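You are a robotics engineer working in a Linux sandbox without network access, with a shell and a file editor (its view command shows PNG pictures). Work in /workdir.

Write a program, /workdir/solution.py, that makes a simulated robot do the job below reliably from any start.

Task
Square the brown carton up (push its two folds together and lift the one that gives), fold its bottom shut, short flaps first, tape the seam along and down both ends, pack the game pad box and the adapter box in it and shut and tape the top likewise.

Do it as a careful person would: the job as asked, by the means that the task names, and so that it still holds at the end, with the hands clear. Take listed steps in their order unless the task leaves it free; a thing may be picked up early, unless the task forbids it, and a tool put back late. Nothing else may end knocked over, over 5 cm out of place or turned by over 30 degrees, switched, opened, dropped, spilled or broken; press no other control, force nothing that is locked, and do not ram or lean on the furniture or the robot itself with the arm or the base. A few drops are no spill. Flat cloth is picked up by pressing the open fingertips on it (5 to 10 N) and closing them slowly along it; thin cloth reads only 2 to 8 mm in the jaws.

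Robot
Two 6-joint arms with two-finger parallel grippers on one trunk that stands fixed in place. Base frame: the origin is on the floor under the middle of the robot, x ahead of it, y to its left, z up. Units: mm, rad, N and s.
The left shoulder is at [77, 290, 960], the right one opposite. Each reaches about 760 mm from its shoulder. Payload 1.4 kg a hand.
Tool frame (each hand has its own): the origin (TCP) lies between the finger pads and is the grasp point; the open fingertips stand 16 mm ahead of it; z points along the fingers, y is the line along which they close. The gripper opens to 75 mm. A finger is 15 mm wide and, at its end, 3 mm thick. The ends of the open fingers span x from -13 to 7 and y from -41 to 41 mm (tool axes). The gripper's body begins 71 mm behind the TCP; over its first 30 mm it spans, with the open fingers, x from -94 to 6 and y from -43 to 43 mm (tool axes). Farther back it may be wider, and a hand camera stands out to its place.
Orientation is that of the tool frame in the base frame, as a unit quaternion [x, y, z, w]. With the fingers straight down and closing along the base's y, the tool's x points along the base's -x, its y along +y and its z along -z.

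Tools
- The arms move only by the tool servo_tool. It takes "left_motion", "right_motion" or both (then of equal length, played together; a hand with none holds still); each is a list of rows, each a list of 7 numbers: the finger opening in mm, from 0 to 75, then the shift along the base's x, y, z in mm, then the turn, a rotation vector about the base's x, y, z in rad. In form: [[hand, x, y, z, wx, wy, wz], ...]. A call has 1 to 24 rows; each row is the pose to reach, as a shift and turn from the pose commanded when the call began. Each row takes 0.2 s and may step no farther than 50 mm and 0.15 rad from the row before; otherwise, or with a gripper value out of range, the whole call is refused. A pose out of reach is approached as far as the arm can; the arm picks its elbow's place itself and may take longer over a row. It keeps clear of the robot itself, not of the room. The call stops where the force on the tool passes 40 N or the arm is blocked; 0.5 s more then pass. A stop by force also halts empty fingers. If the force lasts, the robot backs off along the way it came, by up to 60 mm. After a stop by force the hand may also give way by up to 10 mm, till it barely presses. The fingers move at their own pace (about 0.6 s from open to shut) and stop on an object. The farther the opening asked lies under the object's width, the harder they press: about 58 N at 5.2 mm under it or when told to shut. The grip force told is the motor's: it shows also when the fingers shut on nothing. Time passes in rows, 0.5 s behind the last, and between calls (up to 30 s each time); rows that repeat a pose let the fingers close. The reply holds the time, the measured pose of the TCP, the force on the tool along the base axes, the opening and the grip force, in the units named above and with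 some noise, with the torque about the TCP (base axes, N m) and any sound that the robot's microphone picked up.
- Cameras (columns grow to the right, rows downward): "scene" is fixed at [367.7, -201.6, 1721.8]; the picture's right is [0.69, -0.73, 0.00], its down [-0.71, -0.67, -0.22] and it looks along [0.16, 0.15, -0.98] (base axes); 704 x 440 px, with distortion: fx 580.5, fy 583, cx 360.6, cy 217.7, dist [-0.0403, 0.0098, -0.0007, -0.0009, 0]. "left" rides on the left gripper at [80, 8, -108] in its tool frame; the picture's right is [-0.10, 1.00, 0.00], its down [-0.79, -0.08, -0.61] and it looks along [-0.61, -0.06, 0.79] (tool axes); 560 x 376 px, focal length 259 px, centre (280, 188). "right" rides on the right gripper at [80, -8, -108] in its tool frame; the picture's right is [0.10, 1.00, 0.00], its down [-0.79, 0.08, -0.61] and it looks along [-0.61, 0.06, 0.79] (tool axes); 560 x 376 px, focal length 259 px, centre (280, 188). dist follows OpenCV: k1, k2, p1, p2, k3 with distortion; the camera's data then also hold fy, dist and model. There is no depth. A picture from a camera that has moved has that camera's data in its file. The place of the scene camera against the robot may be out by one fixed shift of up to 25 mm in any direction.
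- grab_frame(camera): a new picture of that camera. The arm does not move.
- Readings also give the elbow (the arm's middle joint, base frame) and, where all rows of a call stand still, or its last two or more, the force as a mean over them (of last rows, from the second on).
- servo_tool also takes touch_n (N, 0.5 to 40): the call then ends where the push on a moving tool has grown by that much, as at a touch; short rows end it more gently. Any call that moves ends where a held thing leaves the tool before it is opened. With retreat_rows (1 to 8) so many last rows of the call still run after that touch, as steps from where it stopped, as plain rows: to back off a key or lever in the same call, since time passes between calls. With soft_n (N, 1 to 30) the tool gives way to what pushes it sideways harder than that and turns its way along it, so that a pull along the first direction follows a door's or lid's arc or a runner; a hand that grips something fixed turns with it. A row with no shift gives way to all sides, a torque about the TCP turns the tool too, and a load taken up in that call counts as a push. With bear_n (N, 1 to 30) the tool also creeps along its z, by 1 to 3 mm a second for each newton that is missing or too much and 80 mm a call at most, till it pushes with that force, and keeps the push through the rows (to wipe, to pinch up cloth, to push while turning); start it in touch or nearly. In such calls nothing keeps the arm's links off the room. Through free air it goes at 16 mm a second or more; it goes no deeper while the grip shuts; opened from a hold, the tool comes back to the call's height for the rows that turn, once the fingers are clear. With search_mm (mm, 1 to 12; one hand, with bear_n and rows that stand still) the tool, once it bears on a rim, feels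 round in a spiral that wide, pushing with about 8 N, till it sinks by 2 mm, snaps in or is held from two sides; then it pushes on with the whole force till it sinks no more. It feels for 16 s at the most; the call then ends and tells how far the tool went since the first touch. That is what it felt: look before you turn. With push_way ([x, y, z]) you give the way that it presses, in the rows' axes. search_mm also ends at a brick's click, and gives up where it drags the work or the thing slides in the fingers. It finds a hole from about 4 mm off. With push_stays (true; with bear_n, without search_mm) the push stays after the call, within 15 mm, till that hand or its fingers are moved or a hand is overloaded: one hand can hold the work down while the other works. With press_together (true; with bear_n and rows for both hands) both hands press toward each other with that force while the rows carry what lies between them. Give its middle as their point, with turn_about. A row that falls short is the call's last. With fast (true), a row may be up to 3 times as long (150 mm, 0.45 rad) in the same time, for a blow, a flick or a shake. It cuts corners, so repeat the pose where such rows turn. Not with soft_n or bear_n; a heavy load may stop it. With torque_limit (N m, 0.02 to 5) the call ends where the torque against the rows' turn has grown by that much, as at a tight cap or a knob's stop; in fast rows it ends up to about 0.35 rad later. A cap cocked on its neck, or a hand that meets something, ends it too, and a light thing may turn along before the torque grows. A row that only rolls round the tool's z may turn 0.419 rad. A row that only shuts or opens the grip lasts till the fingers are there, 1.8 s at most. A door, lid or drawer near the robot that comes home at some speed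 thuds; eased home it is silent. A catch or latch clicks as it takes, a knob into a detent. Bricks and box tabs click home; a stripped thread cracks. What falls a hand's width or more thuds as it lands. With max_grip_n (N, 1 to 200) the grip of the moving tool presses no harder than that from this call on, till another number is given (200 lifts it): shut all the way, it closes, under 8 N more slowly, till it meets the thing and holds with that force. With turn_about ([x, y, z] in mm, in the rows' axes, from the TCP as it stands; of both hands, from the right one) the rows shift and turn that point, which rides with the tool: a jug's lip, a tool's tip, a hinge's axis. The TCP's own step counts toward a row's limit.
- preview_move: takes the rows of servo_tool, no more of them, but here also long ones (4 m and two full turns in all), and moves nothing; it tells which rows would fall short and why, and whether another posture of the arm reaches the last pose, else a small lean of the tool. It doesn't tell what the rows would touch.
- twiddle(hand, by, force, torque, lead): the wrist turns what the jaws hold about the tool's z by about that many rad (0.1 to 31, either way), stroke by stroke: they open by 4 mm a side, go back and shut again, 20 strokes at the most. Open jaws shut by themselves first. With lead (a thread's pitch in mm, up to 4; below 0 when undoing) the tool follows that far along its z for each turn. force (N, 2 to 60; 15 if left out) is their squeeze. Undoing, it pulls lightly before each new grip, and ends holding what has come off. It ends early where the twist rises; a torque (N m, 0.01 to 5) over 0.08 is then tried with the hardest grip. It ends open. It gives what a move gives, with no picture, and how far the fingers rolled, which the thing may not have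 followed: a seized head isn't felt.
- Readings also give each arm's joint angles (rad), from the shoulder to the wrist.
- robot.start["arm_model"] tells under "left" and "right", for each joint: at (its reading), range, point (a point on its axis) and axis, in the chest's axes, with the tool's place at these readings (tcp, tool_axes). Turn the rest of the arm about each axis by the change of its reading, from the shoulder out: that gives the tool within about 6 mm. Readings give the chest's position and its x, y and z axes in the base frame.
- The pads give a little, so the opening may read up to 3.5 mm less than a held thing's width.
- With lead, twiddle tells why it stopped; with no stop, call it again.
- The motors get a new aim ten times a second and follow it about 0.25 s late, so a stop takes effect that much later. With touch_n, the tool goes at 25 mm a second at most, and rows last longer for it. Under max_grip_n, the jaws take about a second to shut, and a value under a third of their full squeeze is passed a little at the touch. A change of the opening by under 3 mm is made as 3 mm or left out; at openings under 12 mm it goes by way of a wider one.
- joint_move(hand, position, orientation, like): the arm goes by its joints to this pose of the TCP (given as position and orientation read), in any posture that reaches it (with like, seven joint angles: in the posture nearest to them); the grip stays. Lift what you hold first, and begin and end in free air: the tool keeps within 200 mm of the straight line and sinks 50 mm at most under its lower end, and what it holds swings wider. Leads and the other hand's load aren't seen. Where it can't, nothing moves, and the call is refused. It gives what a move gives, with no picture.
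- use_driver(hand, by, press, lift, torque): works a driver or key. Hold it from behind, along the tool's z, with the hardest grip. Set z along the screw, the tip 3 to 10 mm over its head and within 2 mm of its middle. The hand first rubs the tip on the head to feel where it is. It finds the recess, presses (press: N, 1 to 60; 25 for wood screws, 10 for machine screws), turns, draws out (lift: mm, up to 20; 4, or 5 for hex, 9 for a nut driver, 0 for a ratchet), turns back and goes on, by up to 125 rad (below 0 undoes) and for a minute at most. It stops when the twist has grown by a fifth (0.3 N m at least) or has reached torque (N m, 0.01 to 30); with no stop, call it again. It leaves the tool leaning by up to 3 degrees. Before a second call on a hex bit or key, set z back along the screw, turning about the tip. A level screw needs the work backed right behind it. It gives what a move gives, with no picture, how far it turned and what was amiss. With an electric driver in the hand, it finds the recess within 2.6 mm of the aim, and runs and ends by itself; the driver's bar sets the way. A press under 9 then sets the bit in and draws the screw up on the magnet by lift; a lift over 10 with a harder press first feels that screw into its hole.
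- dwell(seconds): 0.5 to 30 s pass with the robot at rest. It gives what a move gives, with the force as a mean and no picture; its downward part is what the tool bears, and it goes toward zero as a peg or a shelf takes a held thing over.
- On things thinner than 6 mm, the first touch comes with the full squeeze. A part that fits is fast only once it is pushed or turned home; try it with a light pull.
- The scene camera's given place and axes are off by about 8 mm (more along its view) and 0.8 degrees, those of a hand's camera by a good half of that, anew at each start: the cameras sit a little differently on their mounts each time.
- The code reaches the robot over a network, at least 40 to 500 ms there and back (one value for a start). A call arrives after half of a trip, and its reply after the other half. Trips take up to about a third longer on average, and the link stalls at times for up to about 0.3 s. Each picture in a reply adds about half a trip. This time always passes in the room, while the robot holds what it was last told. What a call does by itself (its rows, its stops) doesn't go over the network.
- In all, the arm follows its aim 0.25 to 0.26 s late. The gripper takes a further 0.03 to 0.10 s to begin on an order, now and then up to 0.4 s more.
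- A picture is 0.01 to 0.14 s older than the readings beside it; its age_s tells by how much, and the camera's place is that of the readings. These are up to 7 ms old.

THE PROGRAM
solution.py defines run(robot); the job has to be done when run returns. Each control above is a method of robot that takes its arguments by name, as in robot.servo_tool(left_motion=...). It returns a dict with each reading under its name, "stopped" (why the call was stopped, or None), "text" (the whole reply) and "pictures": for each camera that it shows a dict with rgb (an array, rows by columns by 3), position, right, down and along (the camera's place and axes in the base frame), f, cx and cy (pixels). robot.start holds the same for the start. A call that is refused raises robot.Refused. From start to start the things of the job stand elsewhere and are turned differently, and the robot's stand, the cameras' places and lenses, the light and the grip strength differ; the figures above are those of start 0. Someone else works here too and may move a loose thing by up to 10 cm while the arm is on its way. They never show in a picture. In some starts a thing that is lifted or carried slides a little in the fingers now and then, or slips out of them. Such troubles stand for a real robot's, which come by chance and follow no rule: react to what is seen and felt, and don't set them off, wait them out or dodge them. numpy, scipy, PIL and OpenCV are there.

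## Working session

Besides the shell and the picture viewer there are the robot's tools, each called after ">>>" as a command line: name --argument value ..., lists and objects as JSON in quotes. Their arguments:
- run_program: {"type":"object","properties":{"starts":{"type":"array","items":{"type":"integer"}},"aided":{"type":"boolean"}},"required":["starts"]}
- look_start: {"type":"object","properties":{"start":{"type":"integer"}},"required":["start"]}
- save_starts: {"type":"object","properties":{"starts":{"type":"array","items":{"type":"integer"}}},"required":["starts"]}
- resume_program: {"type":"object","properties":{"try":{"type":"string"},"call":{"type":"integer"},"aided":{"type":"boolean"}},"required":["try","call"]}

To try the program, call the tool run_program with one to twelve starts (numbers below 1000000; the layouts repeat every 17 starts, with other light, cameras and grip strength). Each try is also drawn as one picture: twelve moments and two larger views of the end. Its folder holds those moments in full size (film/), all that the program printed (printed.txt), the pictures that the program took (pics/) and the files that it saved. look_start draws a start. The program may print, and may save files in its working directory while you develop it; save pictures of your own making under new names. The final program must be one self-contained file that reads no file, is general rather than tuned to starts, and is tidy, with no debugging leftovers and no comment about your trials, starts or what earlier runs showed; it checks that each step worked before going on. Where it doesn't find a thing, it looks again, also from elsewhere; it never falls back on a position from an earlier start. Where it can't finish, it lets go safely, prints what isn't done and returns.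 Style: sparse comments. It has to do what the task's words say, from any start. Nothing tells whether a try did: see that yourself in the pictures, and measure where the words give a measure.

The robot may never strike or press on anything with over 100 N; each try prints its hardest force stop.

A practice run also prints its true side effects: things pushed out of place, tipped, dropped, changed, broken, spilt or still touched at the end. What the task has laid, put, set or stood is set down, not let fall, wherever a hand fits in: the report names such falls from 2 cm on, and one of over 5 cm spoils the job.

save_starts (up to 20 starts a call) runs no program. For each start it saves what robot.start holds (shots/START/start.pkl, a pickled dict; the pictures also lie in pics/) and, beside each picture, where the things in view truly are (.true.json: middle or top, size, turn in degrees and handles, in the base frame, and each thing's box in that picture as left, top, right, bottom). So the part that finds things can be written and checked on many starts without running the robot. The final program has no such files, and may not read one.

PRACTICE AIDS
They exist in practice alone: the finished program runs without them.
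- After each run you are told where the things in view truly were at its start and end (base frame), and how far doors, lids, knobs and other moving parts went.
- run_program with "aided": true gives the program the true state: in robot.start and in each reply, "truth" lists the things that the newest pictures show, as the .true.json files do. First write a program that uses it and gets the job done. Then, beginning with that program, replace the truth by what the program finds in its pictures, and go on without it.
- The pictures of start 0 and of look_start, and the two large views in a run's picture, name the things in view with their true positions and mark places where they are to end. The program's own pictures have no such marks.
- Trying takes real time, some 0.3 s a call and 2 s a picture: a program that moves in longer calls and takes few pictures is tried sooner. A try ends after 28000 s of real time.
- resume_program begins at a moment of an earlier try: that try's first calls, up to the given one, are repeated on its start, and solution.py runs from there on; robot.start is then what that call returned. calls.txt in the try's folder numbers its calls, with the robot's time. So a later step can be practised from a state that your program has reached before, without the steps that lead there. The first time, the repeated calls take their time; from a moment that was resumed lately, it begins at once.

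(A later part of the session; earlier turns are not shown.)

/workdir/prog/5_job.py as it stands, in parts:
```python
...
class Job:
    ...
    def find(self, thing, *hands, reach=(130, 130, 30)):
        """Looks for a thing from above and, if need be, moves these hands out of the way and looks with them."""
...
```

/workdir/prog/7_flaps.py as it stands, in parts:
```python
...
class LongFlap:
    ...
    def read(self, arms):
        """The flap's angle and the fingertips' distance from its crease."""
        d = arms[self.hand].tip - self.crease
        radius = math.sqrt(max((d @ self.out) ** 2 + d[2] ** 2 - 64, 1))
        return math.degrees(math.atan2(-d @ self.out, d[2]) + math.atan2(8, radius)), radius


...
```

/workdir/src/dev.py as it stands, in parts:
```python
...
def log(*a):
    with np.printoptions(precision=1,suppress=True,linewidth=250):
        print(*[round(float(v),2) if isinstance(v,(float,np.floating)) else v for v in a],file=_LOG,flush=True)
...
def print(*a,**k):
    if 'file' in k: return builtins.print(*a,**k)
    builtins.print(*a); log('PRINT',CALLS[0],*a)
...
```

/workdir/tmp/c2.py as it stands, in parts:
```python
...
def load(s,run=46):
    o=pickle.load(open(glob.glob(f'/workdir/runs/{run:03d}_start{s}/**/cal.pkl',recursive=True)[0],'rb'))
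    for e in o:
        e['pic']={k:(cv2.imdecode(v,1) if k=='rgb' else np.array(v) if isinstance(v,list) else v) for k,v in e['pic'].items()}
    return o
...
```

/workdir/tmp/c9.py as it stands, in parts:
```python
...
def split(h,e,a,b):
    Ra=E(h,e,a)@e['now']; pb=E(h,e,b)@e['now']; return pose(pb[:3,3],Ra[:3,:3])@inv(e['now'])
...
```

>>> run_program --starts '[100,101,102,103,104,105,106,107,108,109]' --aided true

```text
start 100: the program ran to its end; ended at 656 s after 341 calls; force stops 0; side effects: tape gun is still touched; picture: runs/063_start100/film.png
truly, at the start (base frame, mm): brown carton middle [440.0, -85.0, 742.0], turned -90.0 degrees; game pad box middle [450.0, 125.0, 760.0], turned -90.0 degrees; brown carton inside top [395.0, -85.0, 823.0], turned -90.0 degrees; adapter box middle [450.0, 220.0, 765.0], turned -90.0 degrees; brown carton front bottom flap middle [349.0, -85.0, 742.0], turned to 0.0 degrees (shut 90.0, open 0.0); brown carton left bottom flap middle [353.0, -55.0, 748.0], turned to 0.0 degrees (shut 90.0, open 0.0); brown carton back bottom flap middle [349.0, -245.0, 751.0], turned to 0.0 degrees (shut 90.0, open 0.0); brown carton left wall middle [440.0, -55.0, 748.0], turned to 2.0 degrees (shut 90.0, open 0.0); brown carton back wall middle [440.0, -245.0, 751.0], turned to 178.0 degrees (shut 90.0, open 0.0); brown carton left top flap middle [527.0, -55.0, 748.0], turned to 0.0 degrees (shut 90.0, open 0.0); brown carton front top flap middle [531.0, -85.0, 742.0], turned to 0.0 degrees (shut 90.0, open 0.0); brown carton back top flap middle [531.0, -245.0, 751.0], turned to 0.0 degrees (shut 90.0, open 0.0)
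truly, at the end (base frame, mm): brown carton middle [411.0, -160.0, 871.0], turned -30.0 degrees; game pad box middle [450.0, 125.0, 760.0], turned -90.0 degrees; brown carton inside top [451.0, -89.0, 916.0], turned -30.0 degrees; adapter box middle [450.0, 220.0, 765.0], turned -90.0 degrees; red tape gun middle [207.0, 25.0, 816.0], turned -82.0 degrees; brown carton front bottom flap middle [431.0, -125.0, 922.0], turned to 90.3 degrees (shut 90.0, open 0.0); brown carton left wall middle [356.0, -35.0, 871.0], turned to 87.9 degrees (shut 90.0, open 0.0); brown carton front top flap middle [411.0, -159.0, 780.0], turned to 1.5 degrees (shut 90.0, open 0.0); brown carton left bottom flap middle [391.0, -56.0, 917.0], turned to 91.8 degrees (shut 90.0, open 0.0); brown carton left top flap middle [357.0, -35.0, 784.0], turned to 0.7 degrees (shut 90.0, open 0.0); brown carton right bottom flap middle [516.0, -124.0, 917.0], turned to 91.9 degrees (shut 90.0, open 0.0); brown carton back wall middle [497.0, -21.0, 871.0], turned to 92.1 degrees (shut 90.0, open 0.0); brown carton back bottom flap middle [476.0, -56.0, 922.0], turned to 90.4 degrees (shut 90.0, open 0.0)
truly, parts that move: brown carton front bottom flap turns from 90 (shut) to 0 (open) degrees: 0 at the start, -2.3 to 90.4 on the way, 90.3 at the end; brown carton left bottom flap turns from 90 (shut) to 0 (open) degrees: 0 at the start, -0.1 to 151.8 on the way, 91.8 at the end; brown carton back bottom flap turns from 90 (shut) to 0 (open) degrees: 0 at the start, -6.2 to 90.4 on the way, 90.4 at the end; brown carton left wall turns from 90 (shut) to 0 (open) degrees: 2 at the start, 2 to 135 on the way, 87.9 at the end; brown carton back wall turns from 90 (shut) to 0 (open) degrees: 178 at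 the start, 45 to 178 on the way, 92.1 at the end; brown carton left top flap turns from 90 (shut) to 0 (open) degrees: 0 at the start, 0 to 2 on the way, 0.7 at the end; brown carton front top flap turns from 90 (shut) to 0 (open) degrees: 0 at the start, -0.1 to 3 on the way, 1.5 at the end; brown carton back top flap turns from 90 (shut) to 0 (open) degrees: 0 at the start, -1 to 9.1 on the way, 1.6 at the end
Trying to seal: injected drop.
Trying to seal: the move was stopped (out of reach).
Trying to seal: the tape gun is not to be found.
Trying to seal: the tape gun is not to be found.
Trying to seal: the tape gun is not to be found.

start 101: the program ran to its end; ended at 480 s after 249 calls; force stops 0; side effects: none; picture: runs/063_start101/film.png
truly, at the start (base frame, mm): brown carton middle [440.0, -85.0, 742.0], turned -90.0 degrees; game pad box middle [450.0, 125.0, 760.0], turned -90.0 degrees; brown carton inside top [395.0, -85.0, 823.0], turned -90.0 degrees; adapter box middle [450.0, 220.0, 765.0], turned -90.0 degrees; brown carton back bottom flap middle [349.0, -245.0, 751.0], turned to 0.0 degrees (shut 90.0, open 0.0); brown carton back wall middle [440.0, -245.0, 751.0], turned to 178.0 degrees (shut 90.0, open 0.0); brown carton front bottom flap middle [349.0, -85.0, 742.0], turned to 0.0 degrees (shut 90.0, open 0.0); brown carton left bottom flap middle [353.0, -55.0, 748.0], turned to 0.0 degrees (shut 90.0, open 0.0); brown carton left wall middle [440.0, -55.0, 748.0], turned to 2.0 degrees (shut 90.0, open 0.0); brown carton back top flap middle [531.0, -245.0, 751.0], turned to 0.0 degrees (shut 90.0, open 0.0); brown carton front top flap middle [531.0, -85.0, 742.0], turned to 0.0 degrees (shut 90.0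, open 0.0); brown carton left top flap middle [527.0, -55.0, 748.0], turned to 0.0 degrees (shut 90.0, open 0.0); red tape gun middle [460.0, -495.0, 769.0], turned 0.0 degrees
truly, at the end (base frame, mm): brown carton middle [409.0, -157.0, 871.0], turned -30.0 degrees; game pad box middle [450.0, 125.0, 760.0], turned -90.0 degrees; brown carton inside top [450.0, -86.0, 916.0], turned -30.0 degrees; adapter box middle [450.0, 220.0, 765.0], turned -90.0 degrees; brown carton front bottom flap middle [426.0, -128.0, 946.0], turned to 53.4 degrees (shut 90.0, open 0.0); brown carton left wall middle [357.0, -31.0, 871.0], turned to 87.6 degrees (shut 90.0, open 0.0); brown carton left bottom flap middle [391.0, -53.0, 917.0], turned to 91.8 degrees (shut 90.0, open 0.0); brown carton front top flap middle [410.0, -156.0, 780.0], turned to 1.7 degrees (shut 90.0, open 0.0); brown carton left top flap middle [357.0, -31.0, 784.0], turned to 0.8 degrees (shut 90.0, open 0.0); brown carton back bottom flap middle [481.0, -47.0, 946.0], turned to 53.3 degrees (shut 90.0, open 0.0); brown carton right bottom flap middle [515.0, -122.0, 917.0], turned to 91.8 degrees (shut 90.0, open 0.0); brown carton back wall middle [497.0, -19.0, 871.0], turned to 92.4 degrees (shut 90.0, open 0.0)
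truly, parts that move: brown carton back bottom flap turns from 90 (shut) to 0 (open) degrees: 0 at the start, -6 to 90.4 on the way, 53.3 at the end; brown carton back wall turns from 90 (shut) to 0 (open) degrees: 178 at the start, 45 to 178 on the way, 92.4 at the end; brown carton front bottom flap turns from 90 (shut) to 0 (open) degrees: 0 at the start, -2.8 to 90.4 on the way, 53.4 at the end; brown carton left bottom flap turns from 90 (shut) to 0 (open) degrees: 0 at the start, -0.1 to 152 on the way, 91.8 at the end; brown carton left wall turns from 90 (shut) to 0 (open) degrees: 2 at the start, 2 to 135 on the way, 87.6 at the end; brown carton back top flap turns from 90 (shut) to 0 (open) degrees: 0 at the start, -0.8 to 6.4 on the way, 1.4 at the end; brown carton front top flap turns from 90 (shut) to 0 (open) degrees: 0 at the start, 0 to 3.1 on the way, 1.7 at the end; brown carton left top flap turns from 90 (shut) to 0 (open) degrees: 0 at the start, 0 to 2.3 on the way, 0.8 at the end
Trying to seal: injected drop.
Trying to seal: the right hand does not reach that far.
Trying to seal: the right hand does not reach that far.
Trying to seal: the right hand does not reach that far.
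Trying to seal: the right hand does not reach that far.

start 102: the program ran to its end; ended at 499 s after 259 calls; force stops 0; side effects: none; picture: runs/063_start102/film.png
truly, at the start (base frame, mm): brown carton middle [490.0, -85.0, 742.0], turned -90.0 degrees; game pad box middle [500.0, 125.0, 760.0], turned -90.0 degrees; brown carton inside top [445.0, -85.0, 823.0], turned -90.0 degrees; adapter box middle [500.0, 220.0, 765.0], turned -90.0 degrees; brown carton front bottom flap middle [399.0, -85.0, 742.0], turned to 0.0 degrees (shut 90.0, open 0.0); brown carton left bottom flap middle [403.0, -55.0, 748.0], turned to 0.0 degrees (shut 90.0, open 0.0); brown carton back bottom flap middle [399.0, -245.0, 751.0], turned to 0.0 degrees (shut 90.0, open 0.0); brown carton left wall middle [490.0, -55.0, 748.0], turned to 2.0 degrees (shut 90.0, open 0.0); brown carton back wall middle [490.0, -245.0, 751.0], turned to 178.0 degrees (shut 90.0, open 0.0); brown carton left top flap middle [577.0, -55.0, 748.0], turned to 0.0 degrees (shut 90.0, open 0.0); brown carton front top flap middle [581.0, -85.0, 742.0], turned to 0.0 degrees (shut 90.0, open 0.0); brown carton back top flap middle [581.0, -245.0, 751.0], turned to 0.0 degrees (shut 90.0, open 0.0)
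truly, at the end (base frame, mm): brown carton middle [379.0, -157.0, 871.0], turned -26.0 degrees; game pad box middle [500.0, 125.0, 760.0], turned -90.0 degrees; adapter box middle [500.0, 220.0, 765.0], turned -90.0 degrees; brown carton front bottom flap middle [394.0, -127.0, 946.0], turned to 53.3 degrees (shut 90.0, open 0.0); brown carton left wall middle [318.0, -35.0, 871.0], turned to 87.7 degrees (shut 90.0, open 0.0); brown carton left bottom flap middle [354.0, -55.0, 917.0], turned to 92.1 degrees (shut 90.0, open 0.0); brown carton front top flap middle [380.0, -156.0, 780.0], turned to 1.7 degrees (shut 90.0, open 0.0); brown carton back bottom flap middle [443.0, -42.0, 946.0], turned to 53.4 degrees (shut 90.0, open 0.0); brown carton back wall middle [457.0, -12.0, 871.0], turned to 92.3 degrees (shut 90.0, open 0.0); brown carton left top flap middle [318.0, -36.0, 784.0], turned to 0.8 degrees (shut 90.0, open 0.0); brown carton right bottom flap middle [483.0, -114.0, 917.0], turned to 92.0 degrees (shut 90.0, open 0.0); brown carton right wall middle [519.0, -134.0, 871.0], turned to 87.7 degrees (shut 90.0, open 0.0); brown carton back top flap middle [456.0, -13.0, 780.0], turned to 1.4 degrees (shut 90.0, open 0.0)
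truly, parts that move: brown carton front bottom flap turns from 90 (shut) to 0 (open) degrees: 0 at the start, -2.7 to 90.4 on the way, 53.3 at the end; brown carton left bottom flap turns from 90 (shut) to 0 (open) degrees: 0 at the start, -0.1 to 152.3 on the way, 92.1 at the end; brown carton back bottom flap turns from 90 (shut) to 0 (open) degrees: 0 at the start, -6.1 to 90.4 on the way, 53.4 at the end; brown carton left wall turns from 90 (shut) to 0 (open) degrees: 2 at the start, 2 to 135 on the way, 87.7 at the end; brown carton back wall turns from 90 (shut) to 0 (open) degrees: 178 at the start, 45 to 178 on the way, 92.3 at the end; brown carton left top flap turns from 90 (shut) to 0 (open) degrees: 0 at the start, 0 to 2.3 on the way, 0.8 at the end; brown carton front top flap turns from 90 (shut) to 0 (open) degrees: 0 at the start, -0.1 to 2.7 on the way, 1.7 at the end; brown carton back top flap turns from 90 (shut) to 0 (open) degrees: 0 at the start, -1.5 to 5.4 on the way, 1.4 at the end
Trying to seal: injected drop.
Trying to seal: the right hand does not reach that far.
Trying to seal: the right hand does not reach that far.
Trying to seal: the right hand does not reach that far.
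Trying to seal: the right hand does not reach that far.

start 103: the program ran to its end; ended at 1818 s after 874 calls; force stops 0; side effects: none; picture: runs/063_start103/film.png
truly, at the start (base frame, mm): brown carton middle [480.0, -84.0, 742.0], turned -104.0 degrees; game pad box middle [502.0, 101.0, 760.0], turned -109.0 degrees; brown carton inside top [436.0, -74.0, 823.0], turned -104.0 degrees; adapter box middle [533.0, 203.0, 765.0], turned -94.0 degrees; brown carton front bottom flap middle [391.0, -63.0, 742.0], turned to 0.0 degrees (shut 90.0, open 0.0); brown carton left bottom flap middle [402.0, -34.0, 748.0], turned to 0.0 degrees (shut 90.0, open 0.0); brown carton back bottom flap middle [353.0, -218.0, 751.0], turned to 0.0 degrees (shut 90.0, open 0.0); brown carton left wall middle [487.0, -55.0, 748.0], turned to 2.0 degrees (shut 90.0, open 0.0); brown carton back wall middle [442.0, -240.0, 751.0], turned to 178.0 degrees (shut 90.0, open 0.0); brown carton left top flap middle [572.0, -76.0, 748.0], turned to 0.0 degrees (shut 90.0, open 0.0); brown carton front top flap middle [569.0, -106.0, 742.0], turned to 0.0 degrees (shut 90.0, open 0.0); brown carton back top flap middle [530.0, -261.0, 751.0], turned to 0.0 degrees (shut 90.0, open 0.0)
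truly, at the end (base frame, mm): brown carton middle [479.0, -19.0, 792.0], turned -31.0 degrees; brown carton back wall middle [400.0, -163.0, 792.0], turned to 92.4 degrees (shut 90.0, open 0.0); brown carton back top flap middle [421.0, -128.0, 843.0], turned to 90.3 degrees (shut 90.0, open 0.0); brown carton left wall middle [344.0, -33.0, 792.0], turned to 87.6 degrees (shut 90.0, open 0.0); red tape gun middle [497.0, -485.0, 769.0], turned 14.0 degrees; brown carton left top flap middle [379.0, -53.0, 839.0], turned to 90.0 degrees (shut 90.0, open 0.0); brown carton right top flap middle [500.0, -129.0, 838.0], turned to 91.8 degrees (shut 90.0, open 0.0); brown carton front top flap middle [458.0, -54.0, 843.0], turned to 90.3 degrees (shut 90.0, open 0.0)
truly, parts that move: brown carton front bottom flap turns from 90 (shut) to 0 (open) degrees: 0 at the start, -2.7 to 90.4 on the way, 90 at the end; brown carton left bottom flap turns from 90 (shut) to 0 (open) degrees: 0 at the start, -0.1 to 152.2 on the way, 89.7 at the end; brown carton back bottom flap turns from 90 (shut) to 0 (open) degrees: 0 at the start, -5.8 to 90.4 on the way, 90 at the end; brown carton left wall turns from 90 (shut) to 0 (open) degrees: 2 at the start, 2 to 135 on the way, 87.6 at the end; brown carton back wall turns from 90 (shut) to 0 (open) degrees: 178 at the start, 45 to 178 on the way, 92.4 at the end; brown carton left top flap turns from 90 (shut) to 0 (open) degrees: 0 at the start, 0 to 109.9 on the way, 90 at the end; brown carton front top flap turns from 90 (shut) to 0 (open) degrees: 0 at the start, -0.1 to 90.3 on the way, 90.3 at the end; brown carton back top flap turns from 90 (shut) to 0 (open) degrees: 0 at the start, -4.2 to 90.3 on the way, 90.3 at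 the end
Trying to seal: injected drop.
Trying to pad: injected drop.
Trying to pad: the game pad box is not to be found.
Trying to adapter: injected drop.
Trying to seal2: the move was stopped (stopped in row 4 (right hand): the held thing left the tool; the commanded pose is now the measured one).
Trying to seal2: the move was stopped (stopped in row 19 (left hand): the arm was blocked (hand on something outside); the commanded pose is now the measured one).
Trying to seal2: tape is missing on the seam.

start 104: the program ran to its end; ended at 712 s after 336 calls; force stops 0; side effects: none; picture: runs/063_start104/film.png
truly, at the start (base frame, mm): brown carton middle [281.0, -117.0, 742.0], turned -57.0 degrees; game pad box middle [389.0, 94.0, 760.0], turned -101.0 degrees; brown carton inside top [243.0, -141.0, 823.0], turned -57.0 degrees; adapter box middle [331.0, 220.0, 765.0], turned -74.0 degrees; brown carton back wall middle [367.0, -251.0, 751.0], turned to 178.0 degrees (shut 90.0, open 0.0); brown carton back top flap middle [444.0, -202.0, 751.0], turned to 0.0 degrees (shut 90.0, open 0.0); brown carton front top flap middle [357.0, -67.0, 742.0], turned to 0.0 degrees (shut 90.0, open 0.0); brown carton left wall middle [264.0, -92.0, 748.0], turned to 2.0 degrees (shut 90.0, open 0.0); brown carton left top flap middle [338.0, -44.0, 748.0], turned to 0.0 degrees (shut 90.0, open 0.0); brown carton back bottom flap middle [291.0, -301.0, 751.0], turned to 0.0 degrees (shut 90.0, open 0.0); brown carton front bottom flap middle [204.0, -166.0, 742.0], turned to 0.0 degrees (shut 90.0, open 0.0); brown carton left bottom flap middle [191.0, -139.0, 748.0], turned to 0.0 degrees (shut 90.0, open 0.0); red tape gun middle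 [332.0, -498.0, 769.0], turned 5.0 degrees; leaflet middle [708.0, -180.0, 873.0], turned -73.0 degrees
truly, at the end (base frame, mm): brown carton middle [401.0, -188.0, 871.0], turned -31.0 degrees; game pad box middle [389.0, 94.0, 760.0], turned -101.0 degrees; brown carton inside top [443.0, -118.0, 916.0], turned -31.0 degrees; adapter box middle [331.0, 220.0, 765.0], turned -74.0 degrees; brown carton front bottom flap middle [422.0, -153.0, 922.0], turned to 90.3 degrees (shut 90.0, open 0.0); brown carton front top flap middle [402.0, -188.0, 780.0], turned to 1.2 degrees (shut 90.0, open 0.0); brown carton left bottom flap middle [384.0, -85.0, 917.0], turned to 92.1 degrees (shut 90.0, open 0.0); brown carton left wall middle [350.0, -62.0, 871.0], turned to 87.6 degrees (shut 90.0, open 0.0); brown carton right bottom flap middle [508.0, -155.0, 916.0], turned to 92.6 degrees (shut 90.0, open 0.0); red tape gun middle [201.0, -63.0, 767.0], turned 75.0 degrees; brown carton back bottom flap middle [470.0, -86.0, 922.0], turned to 90.4 degrees (shut 90.0, open 0.0); brown carton left top flap middle [351.0, -63.0, 784.0], turned to 0.7 degrees (shut 90.0, open 0.0); brown carton right wall middle [542.0, -177.0, 871.0], turned to 87.6 degrees (shut 90.0, open 0.0)
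truly, parts that move: brown carton back wall turns from 90 (shut) to 0 (open) degrees: 178 at the start, 45 to 178 on the way, 92.4 at the end; brown carton back top flap turns from 90 (shut) to 0 (open) degrees: 0 at the start, -1.1 to 4.8 on the way, 1.6 at the end; brown carton front top flap turns from 90 (shut) to 0 (open) degrees: 0 at the start, 0 to 2.3 on the way, 1.2 at the end; brown carton left wall turns from 90 (shut) to 0 (open) degrees: 2 at the start, 2 to 135 on the way, 87.6 at the end; brown carton left top flap turns from 90 (shut) to 0 (open) degrees: 0 at the start, 0 to 2.7 on the way, 0.7 at the end; brown carton back bottom flap turns from 90 (shut) to 0 (open) degrees: 0 at the start, -5.7 to 90.4 on the way, 90.4 at the end; brown carton front bottom flap turns from 90 (shut) to 0 (open) degrees: 0 at the start, -2.7 to 90.3 on the way, 90.3 at the end; brown carton left bottom flap turns from 90 (shut) to 0 (open) degrees: 0 at the start, -0.1 to 152.4 on the way, 92.1 at the end
Trying to seal: injected drop.
Trying to seal: the move was stopped (out of reach).
Trying to seal: the move was stopped (out of reach).
Trying to seal: the move was stopped (out of reach).
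Trying to seal: the move was stopped (out of reach).

start 105: the program ran to its end; ended at 1320 s after 696 calls; force stops 0; side effects: tape gun is still touched; pad box was dropped, not set down; picture: runs/063_start105/film.png
truly, at the start (base frame, mm): brown carton middle [425.0, -120.0, 742.0], turned -74.0 degrees; game pad box middle [461.0, 101.0, 760.0], turned -97.0 degrees; brown carton inside top [383.0, -132.0, 823.0], turned -74.0 degrees; adapter box middle [456.0, 256.0, 765.0], turned -78.0 degrees; brown carton left bottom flap middle [333.0, -114.0, 748.0], turned to 0.0 degrees (shut 90.0, open 0.0); brown carton front bottom flap middle [338.0, -144.0, 742.0], turned to 0.0 degrees (shut 90.0, open 0.0); brown carton left wall middle [417.0, -91.0, 748.0], turned to 2.0 degrees (shut 90.0, open 0.0); brown carton back bottom flap middle [381.0, -298.0, 751.0], turned to 0.0 degrees (shut 90.0, open 0.0); brown carton left top flap middle [502.0, -67.0, 748.0], turned to 0.0 degrees (shut 90.0, open 0.0); brown carton back wall middle [468.0, -274.0, 751.0], turned to 178.0 degrees (shut 90.0, open 0.0); brown carton front top flap middle [513.0, -95.0, 742.0], turned to 0.0 degrees (shut 90.0, open 0.0); brown carton back top flap middle [556.0, -249.0, 751.0], turned to 0.0 degrees (shut 90.0, open 0.0); red tape gun middle [442.0, -482.0, 769.0], turned 13.0 degrees
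truly, at the end (base frame, mm): brown carton middle [483.0, -16.0, 792.0], turned -31.0 degrees; red tape gun middle [190.0, -11.0, 788.0], turned 98.0 degrees; brown carton back wall middle [404.0, -159.0, 792.0], turned to 92.4 degrees (shut 90.0, open 0.0); brown carton back top flap middle [425.0, -124.0, 843.0], turned to 90.2 degrees (shut 90.0, open 0.0); brown carton left wall middle [348.0, -29.0, 792.0], turned to 87.6 degrees (shut 90.0, open 0.0); brown carton left top flap middle [383.0, -49.0, 839.0], turned to 90.0 degrees (shut 90.0, open 0.0); brown carton front top flap middle [462.0, -51.0, 843.0], turned to 90.3 degrees (shut 90.0, open 0.0); brown carton right top flap middle [503.0, -126.0, 838.0], turned to 91.7 degrees (shut 90.0, open 0.0)
truly, parts that move: brown carton left bottom flap turns from 90 (shut) to 0 (open) degrees: 0 at the start, -0.1 to 152.1 on the way, 89.7 at the end; brown carton front bottom flap turns from 90 (shut) to 0 (open) degrees: 0 at the start, -2.7 to 90.4 on the way, 90 at the end; brown carton left wall turns from 90 (shut) to 0 (open) degrees: 2 at the start, 2 to 135 on the way, 87.6 at the end; brown carton back bottom flap turns from 90 (shut) to 0 (open) degrees: 0 at the start, -5.9 to 90.4 on the way, 90 at the end; brown carton left top flap turns from 90 (shut) to 0 (open) degrees: 0 at the start, 0 to 106.9 on the way, 90 at the end; brown carton back wall turns from 90 (shut) to 0 (open) degrees: 178 at the start, 45 to 178 on the way, 92.4 at the end; brown carton front top flap turns from 90 (shut) to 0 (open) degrees: 0 at the start, 0 to 90.3 on the way, 90.3 at the end; brown carton back top flap turns from 90 (shut) to 0 (open) degrees: 0 at the start, -3.6 to 90.3 on the way, 90.2 at the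 end
Trying to seal: injected drop.
Trying to pad: injected drop.
Trying to adapter: injected drop.
Trying to seal2: injected drop.
Trying to seal2: the tape gun is not to be found.
Trying to seal2: the tape gun is not to be found.
Trying to seal2: the tape gun is not to be found.
Trying to seal2: the tape gun is not to be found.

start 106: the program ran to its end; ended at 785 s after 349 calls; force stops 0; side effects: none; picture: runs/063_start106/film.png
truly, at the start (base frame, mm): game pad box middle [502.0, 145.0, 760.0], turned -100.0 degrees; brown carton inside top [501.0, -59.0, 823.0], turned -125.0 degrees; adapter box middle [480.0, 257.0, 765.0], turned -70.0 degrees; brown carton left bottom flap middle [483.0, -10.0, 748.0], turned to 0.0 degrees (shut 90.0, open 0.0); brown carton front bottom flap middle [463.0, -32.0, 742.0], turned to 0.0 degrees (shut 90.0, open 0.0); red tape gun middle [501.0, -538.0, 769.0], turned 14.0 degrees; brown carton right wall middle [428.0, -240.0, 745.0], turned to 2.0 degrees (shut 90.0, open 0.0); brown carton right bottom flap middle [356.0, -190.0, 745.0], turned to -0.0 degrees (shut 90.0, open 0.0); brown carton right top flap middle [499.0, -290.0, 745.0], turned to -0.0 degrees (shut 90.0, open 0.0); brown carton back wall middle [445.0, -215.0, 751.0], turned to 178.0 degrees (shut 90.0, open 0.0); brown carton back bottom flap middle [371.0, -163.0, 751.0], turned to 0.0 degrees (shut 90.0, open 0.0); brown carton left wall middle [555.0, -60.0, 748.0], turned to 2.0 degrees (shut 90.0, open 0.0); brown carton back top flap middle [520.0, -268.0, 751.0], turned to 0.0 degrees (shut 90.0, open 0.0); brown carton left top flap middle [626.0, -111.0, 748.0], turned to 0.0 degrees (shut 90.0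, open 0.0)
truly, at the end (base frame, mm): brown carton middle [371.0, -174.0, 871.0], turned -43.0 degrees; game pad box middle [502.0, 145.0, 760.0], turned -100.0 degrees; brown carton inside top [427.0, -114.0, 916.0], turned -43.0 degrees; adapter box middle [480.0, 257.0, 765.0], turned -70.0 degrees; brown carton front bottom flap middle [398.0, -144.0, 922.0], turned to 90.3 degrees (shut 90.0, open 0.0); brown carton front top flap middle [371.0, -173.0, 780.0], turned to 0.7 degrees (shut 90.0, open 0.0); brown carton left wall middle [348.0, -40.0, 871.0], turned to 87.6 degrees (shut 90.0, open 0.0); brown carton right bottom flap middle [482.0, -164.0, 917.0], turned to 91.8 degrees (shut 90.0, open 0.0); brown carton left bottom flap middle [376.0, -69.0, 917.0], turned to 92.2 degrees (shut 90.0, open 0.0); brown carton right wall middle [510.0, -193.0, 871.0], turned to 87.6 degrees (shut 90.0, open 0.0); brown carton left top flap middle [348.0, -40.0, 784.0], turned to 0.8 degrees (shut 90.0, open 0.0); brown carton back bottom flap middle [460.0, -89.0, 922.0], turned to 90.3 degrees (shut 90.0, open 0.0); brown carton right top flap middle [510.0, -193.0, 784.0], turned to -0.0 degrees (shut 90.0, open 0.0)
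truly, parts that move: brown carton left bottom flap turns from 90 (shut) to 0 (open) degrees: 0 at the start, 0 to 152.3 on the way, 92.2 at the end; brown carton front bottom flap turns from 90 (shut) to 0 (open) degrees: 0 at the start, -2.4 to 90.4 on the way, 90.3 at the end; brown carton right wall turns from 90 (shut) to 0 (open) degrees: 2 at the start, 2 to 135 on the way, 87.6 at the end; brown carton right bottom flap turns from 90 (shut) to 0 (open) degrees: -0 at the start, -0 to 151.9 on the way, 91.8 at the end; brown carton right top flap turns from 90 (shut) to 0 (open) degrees: -0 at the start, -0 to -0 on the way, -0 at the end; brown carton back wall turns from 90 (shut) to 0 (open) degrees: 178 at the start, 45 to 178 on the way, 92.4 at the end; brown carton back bottom flap turns from 90 (shut) to 0 (open) degrees: 0 at the start, -6.1 to 90.4 on the way, 90.3 at the end; brown carton left wall turns from 90 (shut) to 0 (open) degrees: 2 at the start, 2 to 135 on the way, 87.6 at the end
Trying to seal: injected drop.
Trying to seal: the tape gun is not to be found.
Trying to seal: the tape gun is not to be found.
Trying to seal: the tape gun is not to be found.
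Trying to seal: the tape gun is not to be found.

start 107: the program ran to its end; ended at 1242 s after 570 calls; force stops 0; side effects: adapter box was dropped, not set down; pad box was dropped, not set down; game pad box was let fall 19 cm into its place; adapter box was let fall 22 cm into its place; picture: runs/063_start107/film.png
truly, at the start (base frame, mm): brown carton middle [394.0, -104.0, 742.0], turned -111.0 degrees; game pad box middle [360.0, 179.0, 760.0], turned -94.0 degrees; brown carton inside top [353.0, -88.0, 823.0], turned -111.0 degrees; adapter box middle [364.0, 284.0, 765.0], turned -97.0 degrees; brown carton front bottom flap middle [309.0, -71.0, 742.0], turned to 0.0 degrees (shut 90.0, open 0.0); brown carton left bottom flap middle [324.0, -44.0, 748.0], turned to 0.0 degrees (shut 90.0, open 0.0); brown carton left wall middle [405.0, -76.0, 748.0], turned to 2.0 degrees (shut 90.0, open 0.0); brown carton back bottom flap middle [251.0, -220.0, 751.0], turned to 0.0 degrees (shut 90.0, open 0.0); brown carton back wall middle [336.0, -253.0, 751.0], turned to 178.0 degrees (shut 90.0, open 0.0); brown carton left top flap middle [486.0, -108.0, 748.0], turned to 0.0 degrees (shut 90.0, open 0.0); brown carton front top flap middle [479.0, -138.0, 742.0], turned to 0.0 degrees (shut 90.0, open 0.0); brown carton back top flap middle [421.0, -286.0, 751.0], turned to 0.0 degrees (shut 90.0, open 0.0); red tape gun middle [388.0, -487.0, 769.0], turned 17.0 degrees; leaflet middle [744.0, -93.0, 873.0], turned -107.0 degrees
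truly, at the end (base frame, mm): brown carton middle [453.0, -144.0, 792.0], turned -136.0 degrees; game pad box middle [398.0, -53.0, 767.0], turned -44.0 degrees; brown carton inside top [397.0, -85.0, 748.0], turned -136.0 degrees; adapter box middle [420.0, 150.0, 767.0], turned -158.0 degrees; brown carton right top flap middle [314.0, -165.0, 880.0], turned to 0.0 degrees (shut 90.0, open 0.0); brown carton right wall middle [314.0, -165.0, 792.0], turned to 87.6 degrees (shut 90.0, open 0.0); brown carton back top flap middle [336.0, -31.0, 884.0], turned to 1.4 degrees (shut 90.0, open 0.0); red tape gun middle [452.0, -515.0, 769.0], turned 55.0 degrees; brown carton front top flap middle [453.0, -144.0, 884.0], turned to 1.1 degrees (shut 90.0, open 0.0); brown carton back wall middle [336.0, -30.0, 792.0], turned to 92.4 degrees (shut 90.0, open 0.0); brown carton right bottom flap middle [342.0, -135.0, 746.0], turned to 90.0 degrees (shut 90.0, open 0.0); brown carton left top flap middle [475.0, -10.0, 880.0], turned to 0.9 degrees (shut 90.0, open 0.0); brown carton left wall middle [475.0, -10.0, 792.0], turned to 87.6 degrees (shut 90.0, open 0.0)
truly, parts that move: brown carton front bottom flap turns from 90 (shut) to 0 (open) degrees: 0 at the start, -3 to 90.3 on the way, 90.2 at the end; brown carton left bottom flap turns from 90 (shut) to 0 (open) degrees: 0 at the start, -0.1 to 152 on the way, 90 at the end; brown carton left wall turns from 90 (shut) to 0 (open) degrees: 2 at the start, 2 to 135 on the way, 87.6 at the end; brown carton back bottom flap turns from 90 (shut) to 0 (open) degrees: 0 at the start, -5.2 to 90.4 on the way, 90.3 at the end; brown carton back wall turns from 90 (shut) to 0 (open) degrees: 178 at the start, 45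 to 178 on the way, 92.4 at the end; brown carton left top flap turns from 90 (shut) to 0 (open) degrees: 0 at the start, 0 to 2.3 on the way, 0.9 at the end; brown carton front top flap turns from 90 (shut) to 0 (open) degrees: 0 at the start, 0 to 3.9 on the way, 1.1 at the end; brown carton back top flap turns from 90 (shut) to 0 (open) degrees: 0 at the start, -0.7 to 9.5 on the way, 1.4 at the end
Trying to seal: injected drop.
Trying to pad: injected drop.
Trying to adapter: injected drop.
Trying to adapter: the adapter box is not to be found.
Trying to adapter: the adapter box is not to be found.
Trying to adapter: the adapter box is not to be found.
Trying to adapter: the adapter box is not to be found.

start 108: the program ran to its end; ended at 999 s after 506 calls; force stops 0; side effects: none; picture: runs/063_start108/film.png
truly, at the start (base frame, mm): game pad box middle [450.0, 125.0, 760.0], turned -90.0 degrees; brown carton inside top [433.0, -74.0, 823.0], turned -102.0 degrees; adapter box middle [450.0, 220.0, 765.0], turned -90.0 degrees; brown carton left bottom flap middle [397.0, -36.0, 748.0], turned to 0.0 degrees (shut 90.0, open 0.0); brown carton front bottom flap middle [388.0, -64.0, 742.0], turned to 0.0 degrees (shut 90.0, open 0.0); brown carton back bottom flap middle [355.0, -221.0, 751.0], turned to 0.0 degrees (shut 90.0, open 0.0); brown carton left wall middle [483.0, -53.0, 748.0], turned to 2.0 degrees (shut 90.0, open 0.0); brown carton back wall middle [445.0, -239.0, 751.0], turned to 178.0 degrees (shut 90.0, open 0.0); brown carton left top flap middle [569.0, -71.0, 748.0], turned to 0.0 degrees (shut 90.0, open 0.0); brown carton front top flap middle [566.0, -101.0, 742.0], turned to 0.0 degrees (shut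 90.0, open 0.0); brown carton back top flap middle [534.0, -258.0, 751.0], turned to 0.0 degrees (shut 90.0, open 0.0)
truly, at the end (base frame, mm): brown carton middle [482.0, -79.0, 792.0], turned -98.0 degrees; game pad box middle [385.0, -54.0, 767.0], turned -4.0 degrees; adapter box middle [387.0, -57.0, 812.0], turned -10.0 degrees; brown carton right top flap middle [389.0, -149.0, 863.0], turned to 53.9 degrees (shut 90.0, open 0.0); red tape gun middle [440.0, -506.0, 769.0], turned 55.0 degrees; brown carton right wall middle [385.0, -181.0, 792.0], turned to 87.7 degrees (shut 90.0, open 0.0); brown carton left top flap middle [413.0, 7.0, 863.0], turned to 53.8 degrees (shut 90.0, open 0.0); brown carton back top flap middle [319.0, -62.0, 884.0], turned to -1.0 degrees (shut 90.0, open 0.0); brown carton left wall middle [417.0, 40.0, 792.0], turned to 87.7 degrees (shut 90.0, open 0.0); brown carton back wall middle [319.0, -62.0, 792.0], turned to 92.3 degrees (shut 90.0, open 0.0); brown carton left bottom flap middle [412.0, 0.0, 745.0], turned to 89.7 degrees (shut 90.0, open 0.0); brown carton front top flap middle [482.0, -79.0, 884.0], turned to 0.6 degrees (shut 90.0, open 0.0)
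truly, parts that move: brown carton left bottom flap turns from 90 (shut) to 0 (open) degrees: 0 at the start, -0.1 to 152 on the way, 89.7 at the end; brown carton front bottom flap turns from 90 (shut) to 0 (open) degrees: 0 at the start, -2.4 to 90.3 on the way, 90 at the end; brown carton back bottom flap turns from 90 (shut) to 0 (open) degrees: 0 at the start, -5.9 to 90.4 on the way, 90 at the end; brown carton left wall turns from 90 (shut) to 0 (open) degrees: 2 at the start, 2 to 135 on the way, 87.7 at the end; brown carton back wall turns from 90 (shut) to 0 (open) degrees: 178 at the start, 45 to 178 on the way, 92.3 at the end; brown carton left top flap turns from 90 (shut) to 0 (open) degrees: 0 at the start, 0 to 91.1 on the way, 53.8 at the end; brown carton front top flap turns from 90 (shut) to 0 (open) degrees: 0 at the start, 0 to 3 on the way, 0.6 at the end; brown carton back top flap turns from 90 (shut) to 0 (open) degrees: 0 at the start, -4.1 to 5.8 on the way, -1 at the end
Trying to seal: injected drop.
Trying to pad: injected drop.
Trying to adapter: injected drop.
Trying to short2: a short flap does not fold.
Trying to short2: a short flap does not fold.
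Trying to short2: a short flap does not fold.
Trying to short2: a short flap does not fold.
Trying to short2: a short flap does not fold.

start 109: the program ran to its end; ended at 1188 s after 634 calls; force stops 1, the hardest at 44 N; side effects: none; picture: runs/063_start109/film.png
truly, at the start (base frame, mm): brown carton middle [472.0, -162.0, 742.0], turned -74.0 degrees; game pad box middle [472.0, 99.0, 760.0], turned -86.0 degrees; brown carton inside top [429.0, -174.0, 823.0], turned -74.0 degrees; adapter box middle [536.0, 241.0, 765.0], turned -113.0 degrees; brown carton left bottom flap middle [380.0, -157.0, 748.0], turned to 0.0 degrees (shut 90.0, open 0.0); brown carton front bottom flap middle [384.0, -187.0, 742.0], turned to 0.0 degrees (shut 90.0, open 0.0); brown carton left wall middle [464.0, -133.0, 748.0], turned to 2.0 degrees (shut 90.0, open 0.0); brown carton back bottom flap middle [427.0, -341.0, 751.0], turned to 0.0 degrees (shut 90.0, open 0.0); brown carton back wall middle [515.0, -316.0, 751.0], turned to 178.0 degrees (shut 90.0, open 0.0); brown carton left top flap middle [548.0, -110.0, 748.0], turned to 0.0 degrees (shut 90.0, open 0.0); brown carton front top flap middle [560.0, -138.0, 742.0], turned to 0.0 degrees (shut 90.0, open 0.0); brown carton back top flap middle [603.0, -292.0, 751.0], turned to 0.0 degrees (shut 90.0, open 0.0)
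truly, at the end (base frame, mm): brown carton middle [516.0, -56.0, 792.0], turned -41.0 degrees; brown carton back wall middle [413.0, -184.0, 792.0], turned to 92.3 degrees (shut 90.0, open 0.0); brown carton back top flap middle [440.0, -153.0, 843.0], turned to 90.3 degrees (shut 90.0, open 0.0); red tape gun middle [385.0, -49.0, 886.0], turned 29.0 degrees; brown carton left wall middle [380.0, -47.0, 792.0], turned to 87.7 degrees (shut 90.0, open 0.0); brown carton left top flap middle [412.0, -72.0, 839.0], turned to 90.0 degrees (shut 90.0, open 0.0); brown carton right top flap middle [518.0, -168.0, 837.0], turned to 93.1 degrees (shut 90.0, open 0.0)
truly, parts that move: brown carton left bottom flap turns from 90 (shut) to 0 (open) degrees: 0 at the start, -0.1 to 152.8 on the way, 89.7 at the end; brown carton front bottom flap turns from 90 (shut) to 0 (open) degrees: 0 at the start, -3 to 90.4 on the way, 90 at the end; brown carton left wall turns from 90 (shut) to 0 (open) degrees: 2 at the start, 2 to 135 on the way, 87.7 at the end; brown carton back bottom flap turns from 90 (shut) to 0 (open) degrees: 0 at the start, -5.6 to 90.4 on the way, 90 at the end; brown carton back wall turns from 90 (shut) to 0 (open) degrees: 178 at the start, 45 to 178 on the way, 92.3 at the end; brown carton left top flap turns from 90 (shut) to 0 (open) degrees: 0 at the start, 0 to 90.3 on the way, 90 at the end; brown carton front top flap turns from 90 (shut) to 0 (open) degrees: 0 at the start, -0.1 to 90.3 on the way, 90.3 at the end; brown carton back top flap turns from 90 (shut) to 0 (open) degrees: 0 at the start, -5.4 to 90.4 on the way, 90.3 at the end
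Trying to seal: the move was stopped (out of reach).
Trying to seal: the tape gun is not to be found.
Trying to pad: injected drop.
Trying to adapter: injected drop.
Trying to short2: a short flap does not fold.
Trying to seal2: injected drop.
Trying to seal2: the move was stopped (stopped in row 21 (right hand): the force on the tool passed its limit at 44 N (the readings are from after the stop); the commanded pose is now the measured one).
Trying to seal2: the tape gun is not to be found.
Trying to seal2: the tape gun is not to be found.
Trying to seal2: the tape gun is not to be found.
```

```bash
cd /workdir && cat > D <<'E'
#!/bin/bash
# D RUN [START]: drops, where the thing landed, and what followed
cd /workdir; ./p <<EE
import re
for d in sorted(glob.glob('runs/%03d_*$2'%$1)):
    L=open(d+'/log.txt').read().splitlines(); S=[pickle.load(open(f,'rb')) for f in sorted(glob.glob(d+'/shot*.pkl'))]
    st=S[-1]['state']; print('##',d[14:],'edge',st['job']['edge'],[l for l in L if l.startswith('== ')][-1]); step=''; last=''
    for l in L:
        if l.startswith('== '): step=l.split()[1]
        if l.startswith('INJECT') or ('left the tool' in l and 'TEXT' in l):
            c=int(l.split()[1]); name={'pad':'game pad box','adapter':'adapter box'}.get(step,'red tape gun')
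            t=next((t for s in S if s['call']>c for t in s['truth'] or [] if t['name']==name),None)
            print('  ',step,'DROP' if l[0]=='I' else 'SLIP',c,re.sub(r"[' ]",'',l[l.find('['):l.find(']')+1])[:60] if l[0]=='I' else '',re.sub(r'\.\d*','',l[l.rfind('['):]) if l[0]=='I' else '','->',t and ([int(x) for x in t['centre']],int(t['yaw']),t.get('tilt')))
        elif l.startswith('FAILED'):
            m=' < '.join(re.findall(r'(\w+):',l)[:6])
            if 'drop' not in last and 'left the tool' not in last and last!=prev: print('      ',l.split()[2],last[:60],'|',m)
        elif l.startswith('PRINT'): prev=last; last=l.split(': ',1)[-1]
        elif l.strip().startswith(('haul','flip')): print('      ',re.sub(r' +',' ',l.strip())[:130])
EE
E
chmod +x D; ./D 63
```

```text
## 100 edge 256.0 == seal call 106 t 210
   seal DROP 218 [seal,tape_seam,leave,roll,go] [ 263   30 1050] -> ([262, 26, 827], -134, 90)
       249 the move was stopped (out of reach). | play < travel < h < travel < approach < move_gun
       277 the tape gun is not to be found. | find < move_gun < ready_gun < seal
## 101 edge 236.0 == seal call 113 t 241
   seal DROP 196 [tape_seam,line_up,approach,travel,travel] [ 581 -207 1150] -> ([778, -360, 769], 112, 0)
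       209 the right hand does not reach that far. | play < go < h < 1 < haul < hand
## 102 edge 304.0 == seal call 131 t 285
   seal DROP 222 [seal,tape_seam,line_up,roll,go] [ 513 -140 1167] -> None
       232 the right hand does not reach that far. | play < travel < h < travel < approach < haul
## 103 edge 292.0 == end call 874 t 1818
   seal DROP 240 [seal,tape_seam,set_aside,travel,travel] [ 448 -548  850 ] -> ([495, -509, 769], 53, 0)
   pad DROP 382 [pack,put_in,approach,travel,travel] [425  29 998] -> ([600, -10, 768], 35, 90)
       415 the game pad box is not to be found. | find < put_in < pack < pack_game_pad
       haul game pad box [586.8 1.7 -8. ] [459. 108.9 -10. ] [ 1.3 -0.1 0.2] 43.7
   adapter DROP 496 [attempt,pack_adapter,pack,put_in,go] [376  -82  941] -> ([376, -72, 774], -133, 90)
   seal2 SLIP 612   -> ([549, -447, 767], 139, 176)
       haul tape gun [ 537.3 -444.4 139. ] [ 465.8 -379.3 140.6] [-1.1 -0.3 -3.5] 22.0
       flip [2.4 2.2 5.5] 21.9
       flipped [ 2.1 -7. 4.6] 21.9
       745 the move was stopped (stopped in row 19 (left hand): the arm | play < go < h < 1 < along_seam < tape_seam
       836 tape is missing on the seam. | seal
## 104 edge 144.0 == seal call 145 t 315
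   seal DROP 263 [seal,tape_seam,leave,roll,go] [ 246    8 1062] -> ([200, -63, 767], 75, 176)
       290 the move was stopped (out of reach). | play < travel < h < travel < approach < haul
## 105 edge 240.0 == seal2 call 491 t 902
   seal DROP 229 [tape_seam,line_up,approach,travel,travel] [ 533 -497 1010] -> ([482, -518, 767], 54, 176)
       flip [ 1. -1.3 5.8] 21.8
       flipped [ 3.1 -8.8 7.2] 22.0
   pad DROP 404 [attempt,pack_game_pad,pack,put_in,go] [373 -75 980] -> ([383, -55, 767], -42, 0)
   adapter DROP 440 [attempt,pack_adapter,pack,put_in,go] [372 -86 932] -> ([432, -99, 774], 48, 90)
   seal2 DROP 579 [seal,tape_seam,leave,roll,go] [240  40 979] -> ([190, -11, 789], 97, 118)
       609 the tape gun is not to be found. | find < move_gun < ready_gun < seal
## 106 edge 296.0 == seal call 122 t 275
   seal DROP 232 [seal,tape_seam,set_aside,travel,travel] [ 594 -223 1139] -> ([707, 52, 769], 108, 0)
       262 the tape gun is not to be found. | find < move_gun < ready_gun < seal
## 107 edge 188.0 == adapter call 425 t 946
   seal DROP 211 [tape_seam,line_up,approach,travel,travel] [ 491 -512  981] -> ([457, -606, 767], 151, 175)
       haul tape gun [ 437.1 -609.2 149.5] [ 372.1 -496.6 149.5] [ 0.2 0.6 -2.5] 22.7
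       flip [-0.1 -0.3 3. ] 21.8
       flipped [ 0.9 -8.6 2.1] 22.1
   pad DROP 406 [attempt,pack_game_pad,pack,put_in,go] [367  -67 983 ] -> ([398, -50, 767], -44, 0)
   adapter DROP 438 [pack,put_in,approach,travel,travel] [ 369   16 1016] -> ([420, 150, 767], -158, 90)
       471 the adapter box is not to be found. | find < put_in < pack < pack_adapter
## 108 edge 248.0 == short2 call 390 t 740
   seal DROP 238 [seal,tape_seam,set_aside,travel,travel] [ 611 -415 1041] -> ([682, -613, 769], 4, 0)
       haul tape gun [ 673.8 -616.4 3.8] [ 542.3 -504.2 3.4] [-1.3 1. -1.7] 21.9
   pad DROP 337 [attempt,pack_game_pad,pack,put_in,go] [377 -82 959] -> ([380, -55, 767], -42, 0)
   adapter DROP 371 [attempt,pack_adapter,pack,put_in,go] [375 -78 990] -> ([381, -61, 812], -49, 0)
       406 a short flap does not fold. | push_short_flaps < h < fold_top_short_flaps
## 109 edge 300.0 == seal2 call 427 t 819
       233 the move was stopped (out of reach). | play < go < h < 1 < roll < leave
       263 the tape gun is not to be found. | find < move_gun < ready_gun < seal
   pad DROP 326 [attempt,pack_game_pad,pack,put_in,go] [371 -84 913] -> ([401, -68, 767], -50, 0)
   adapter DROP 360 [attempt,pack_adapter,pack,put_in,go] [366 -81 896] -> ([394, -68, 812], -50, 0)
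       394 a short flap does not fold. | push_short_flaps < h < fold_top_short_flaps
   seal2 DROP 510 [seal,tape_seam,set_aside,travel,travel] [ 431  -92 1084] -> ([420, -89, 892], 142, 90)
       533 the move was stopped (stopped in row 21 (right hand): the fo | play < travel < h < travel < approach < haul
       561 the tape gun is not to be found. | find < move_gun < ready_gun < seal
```

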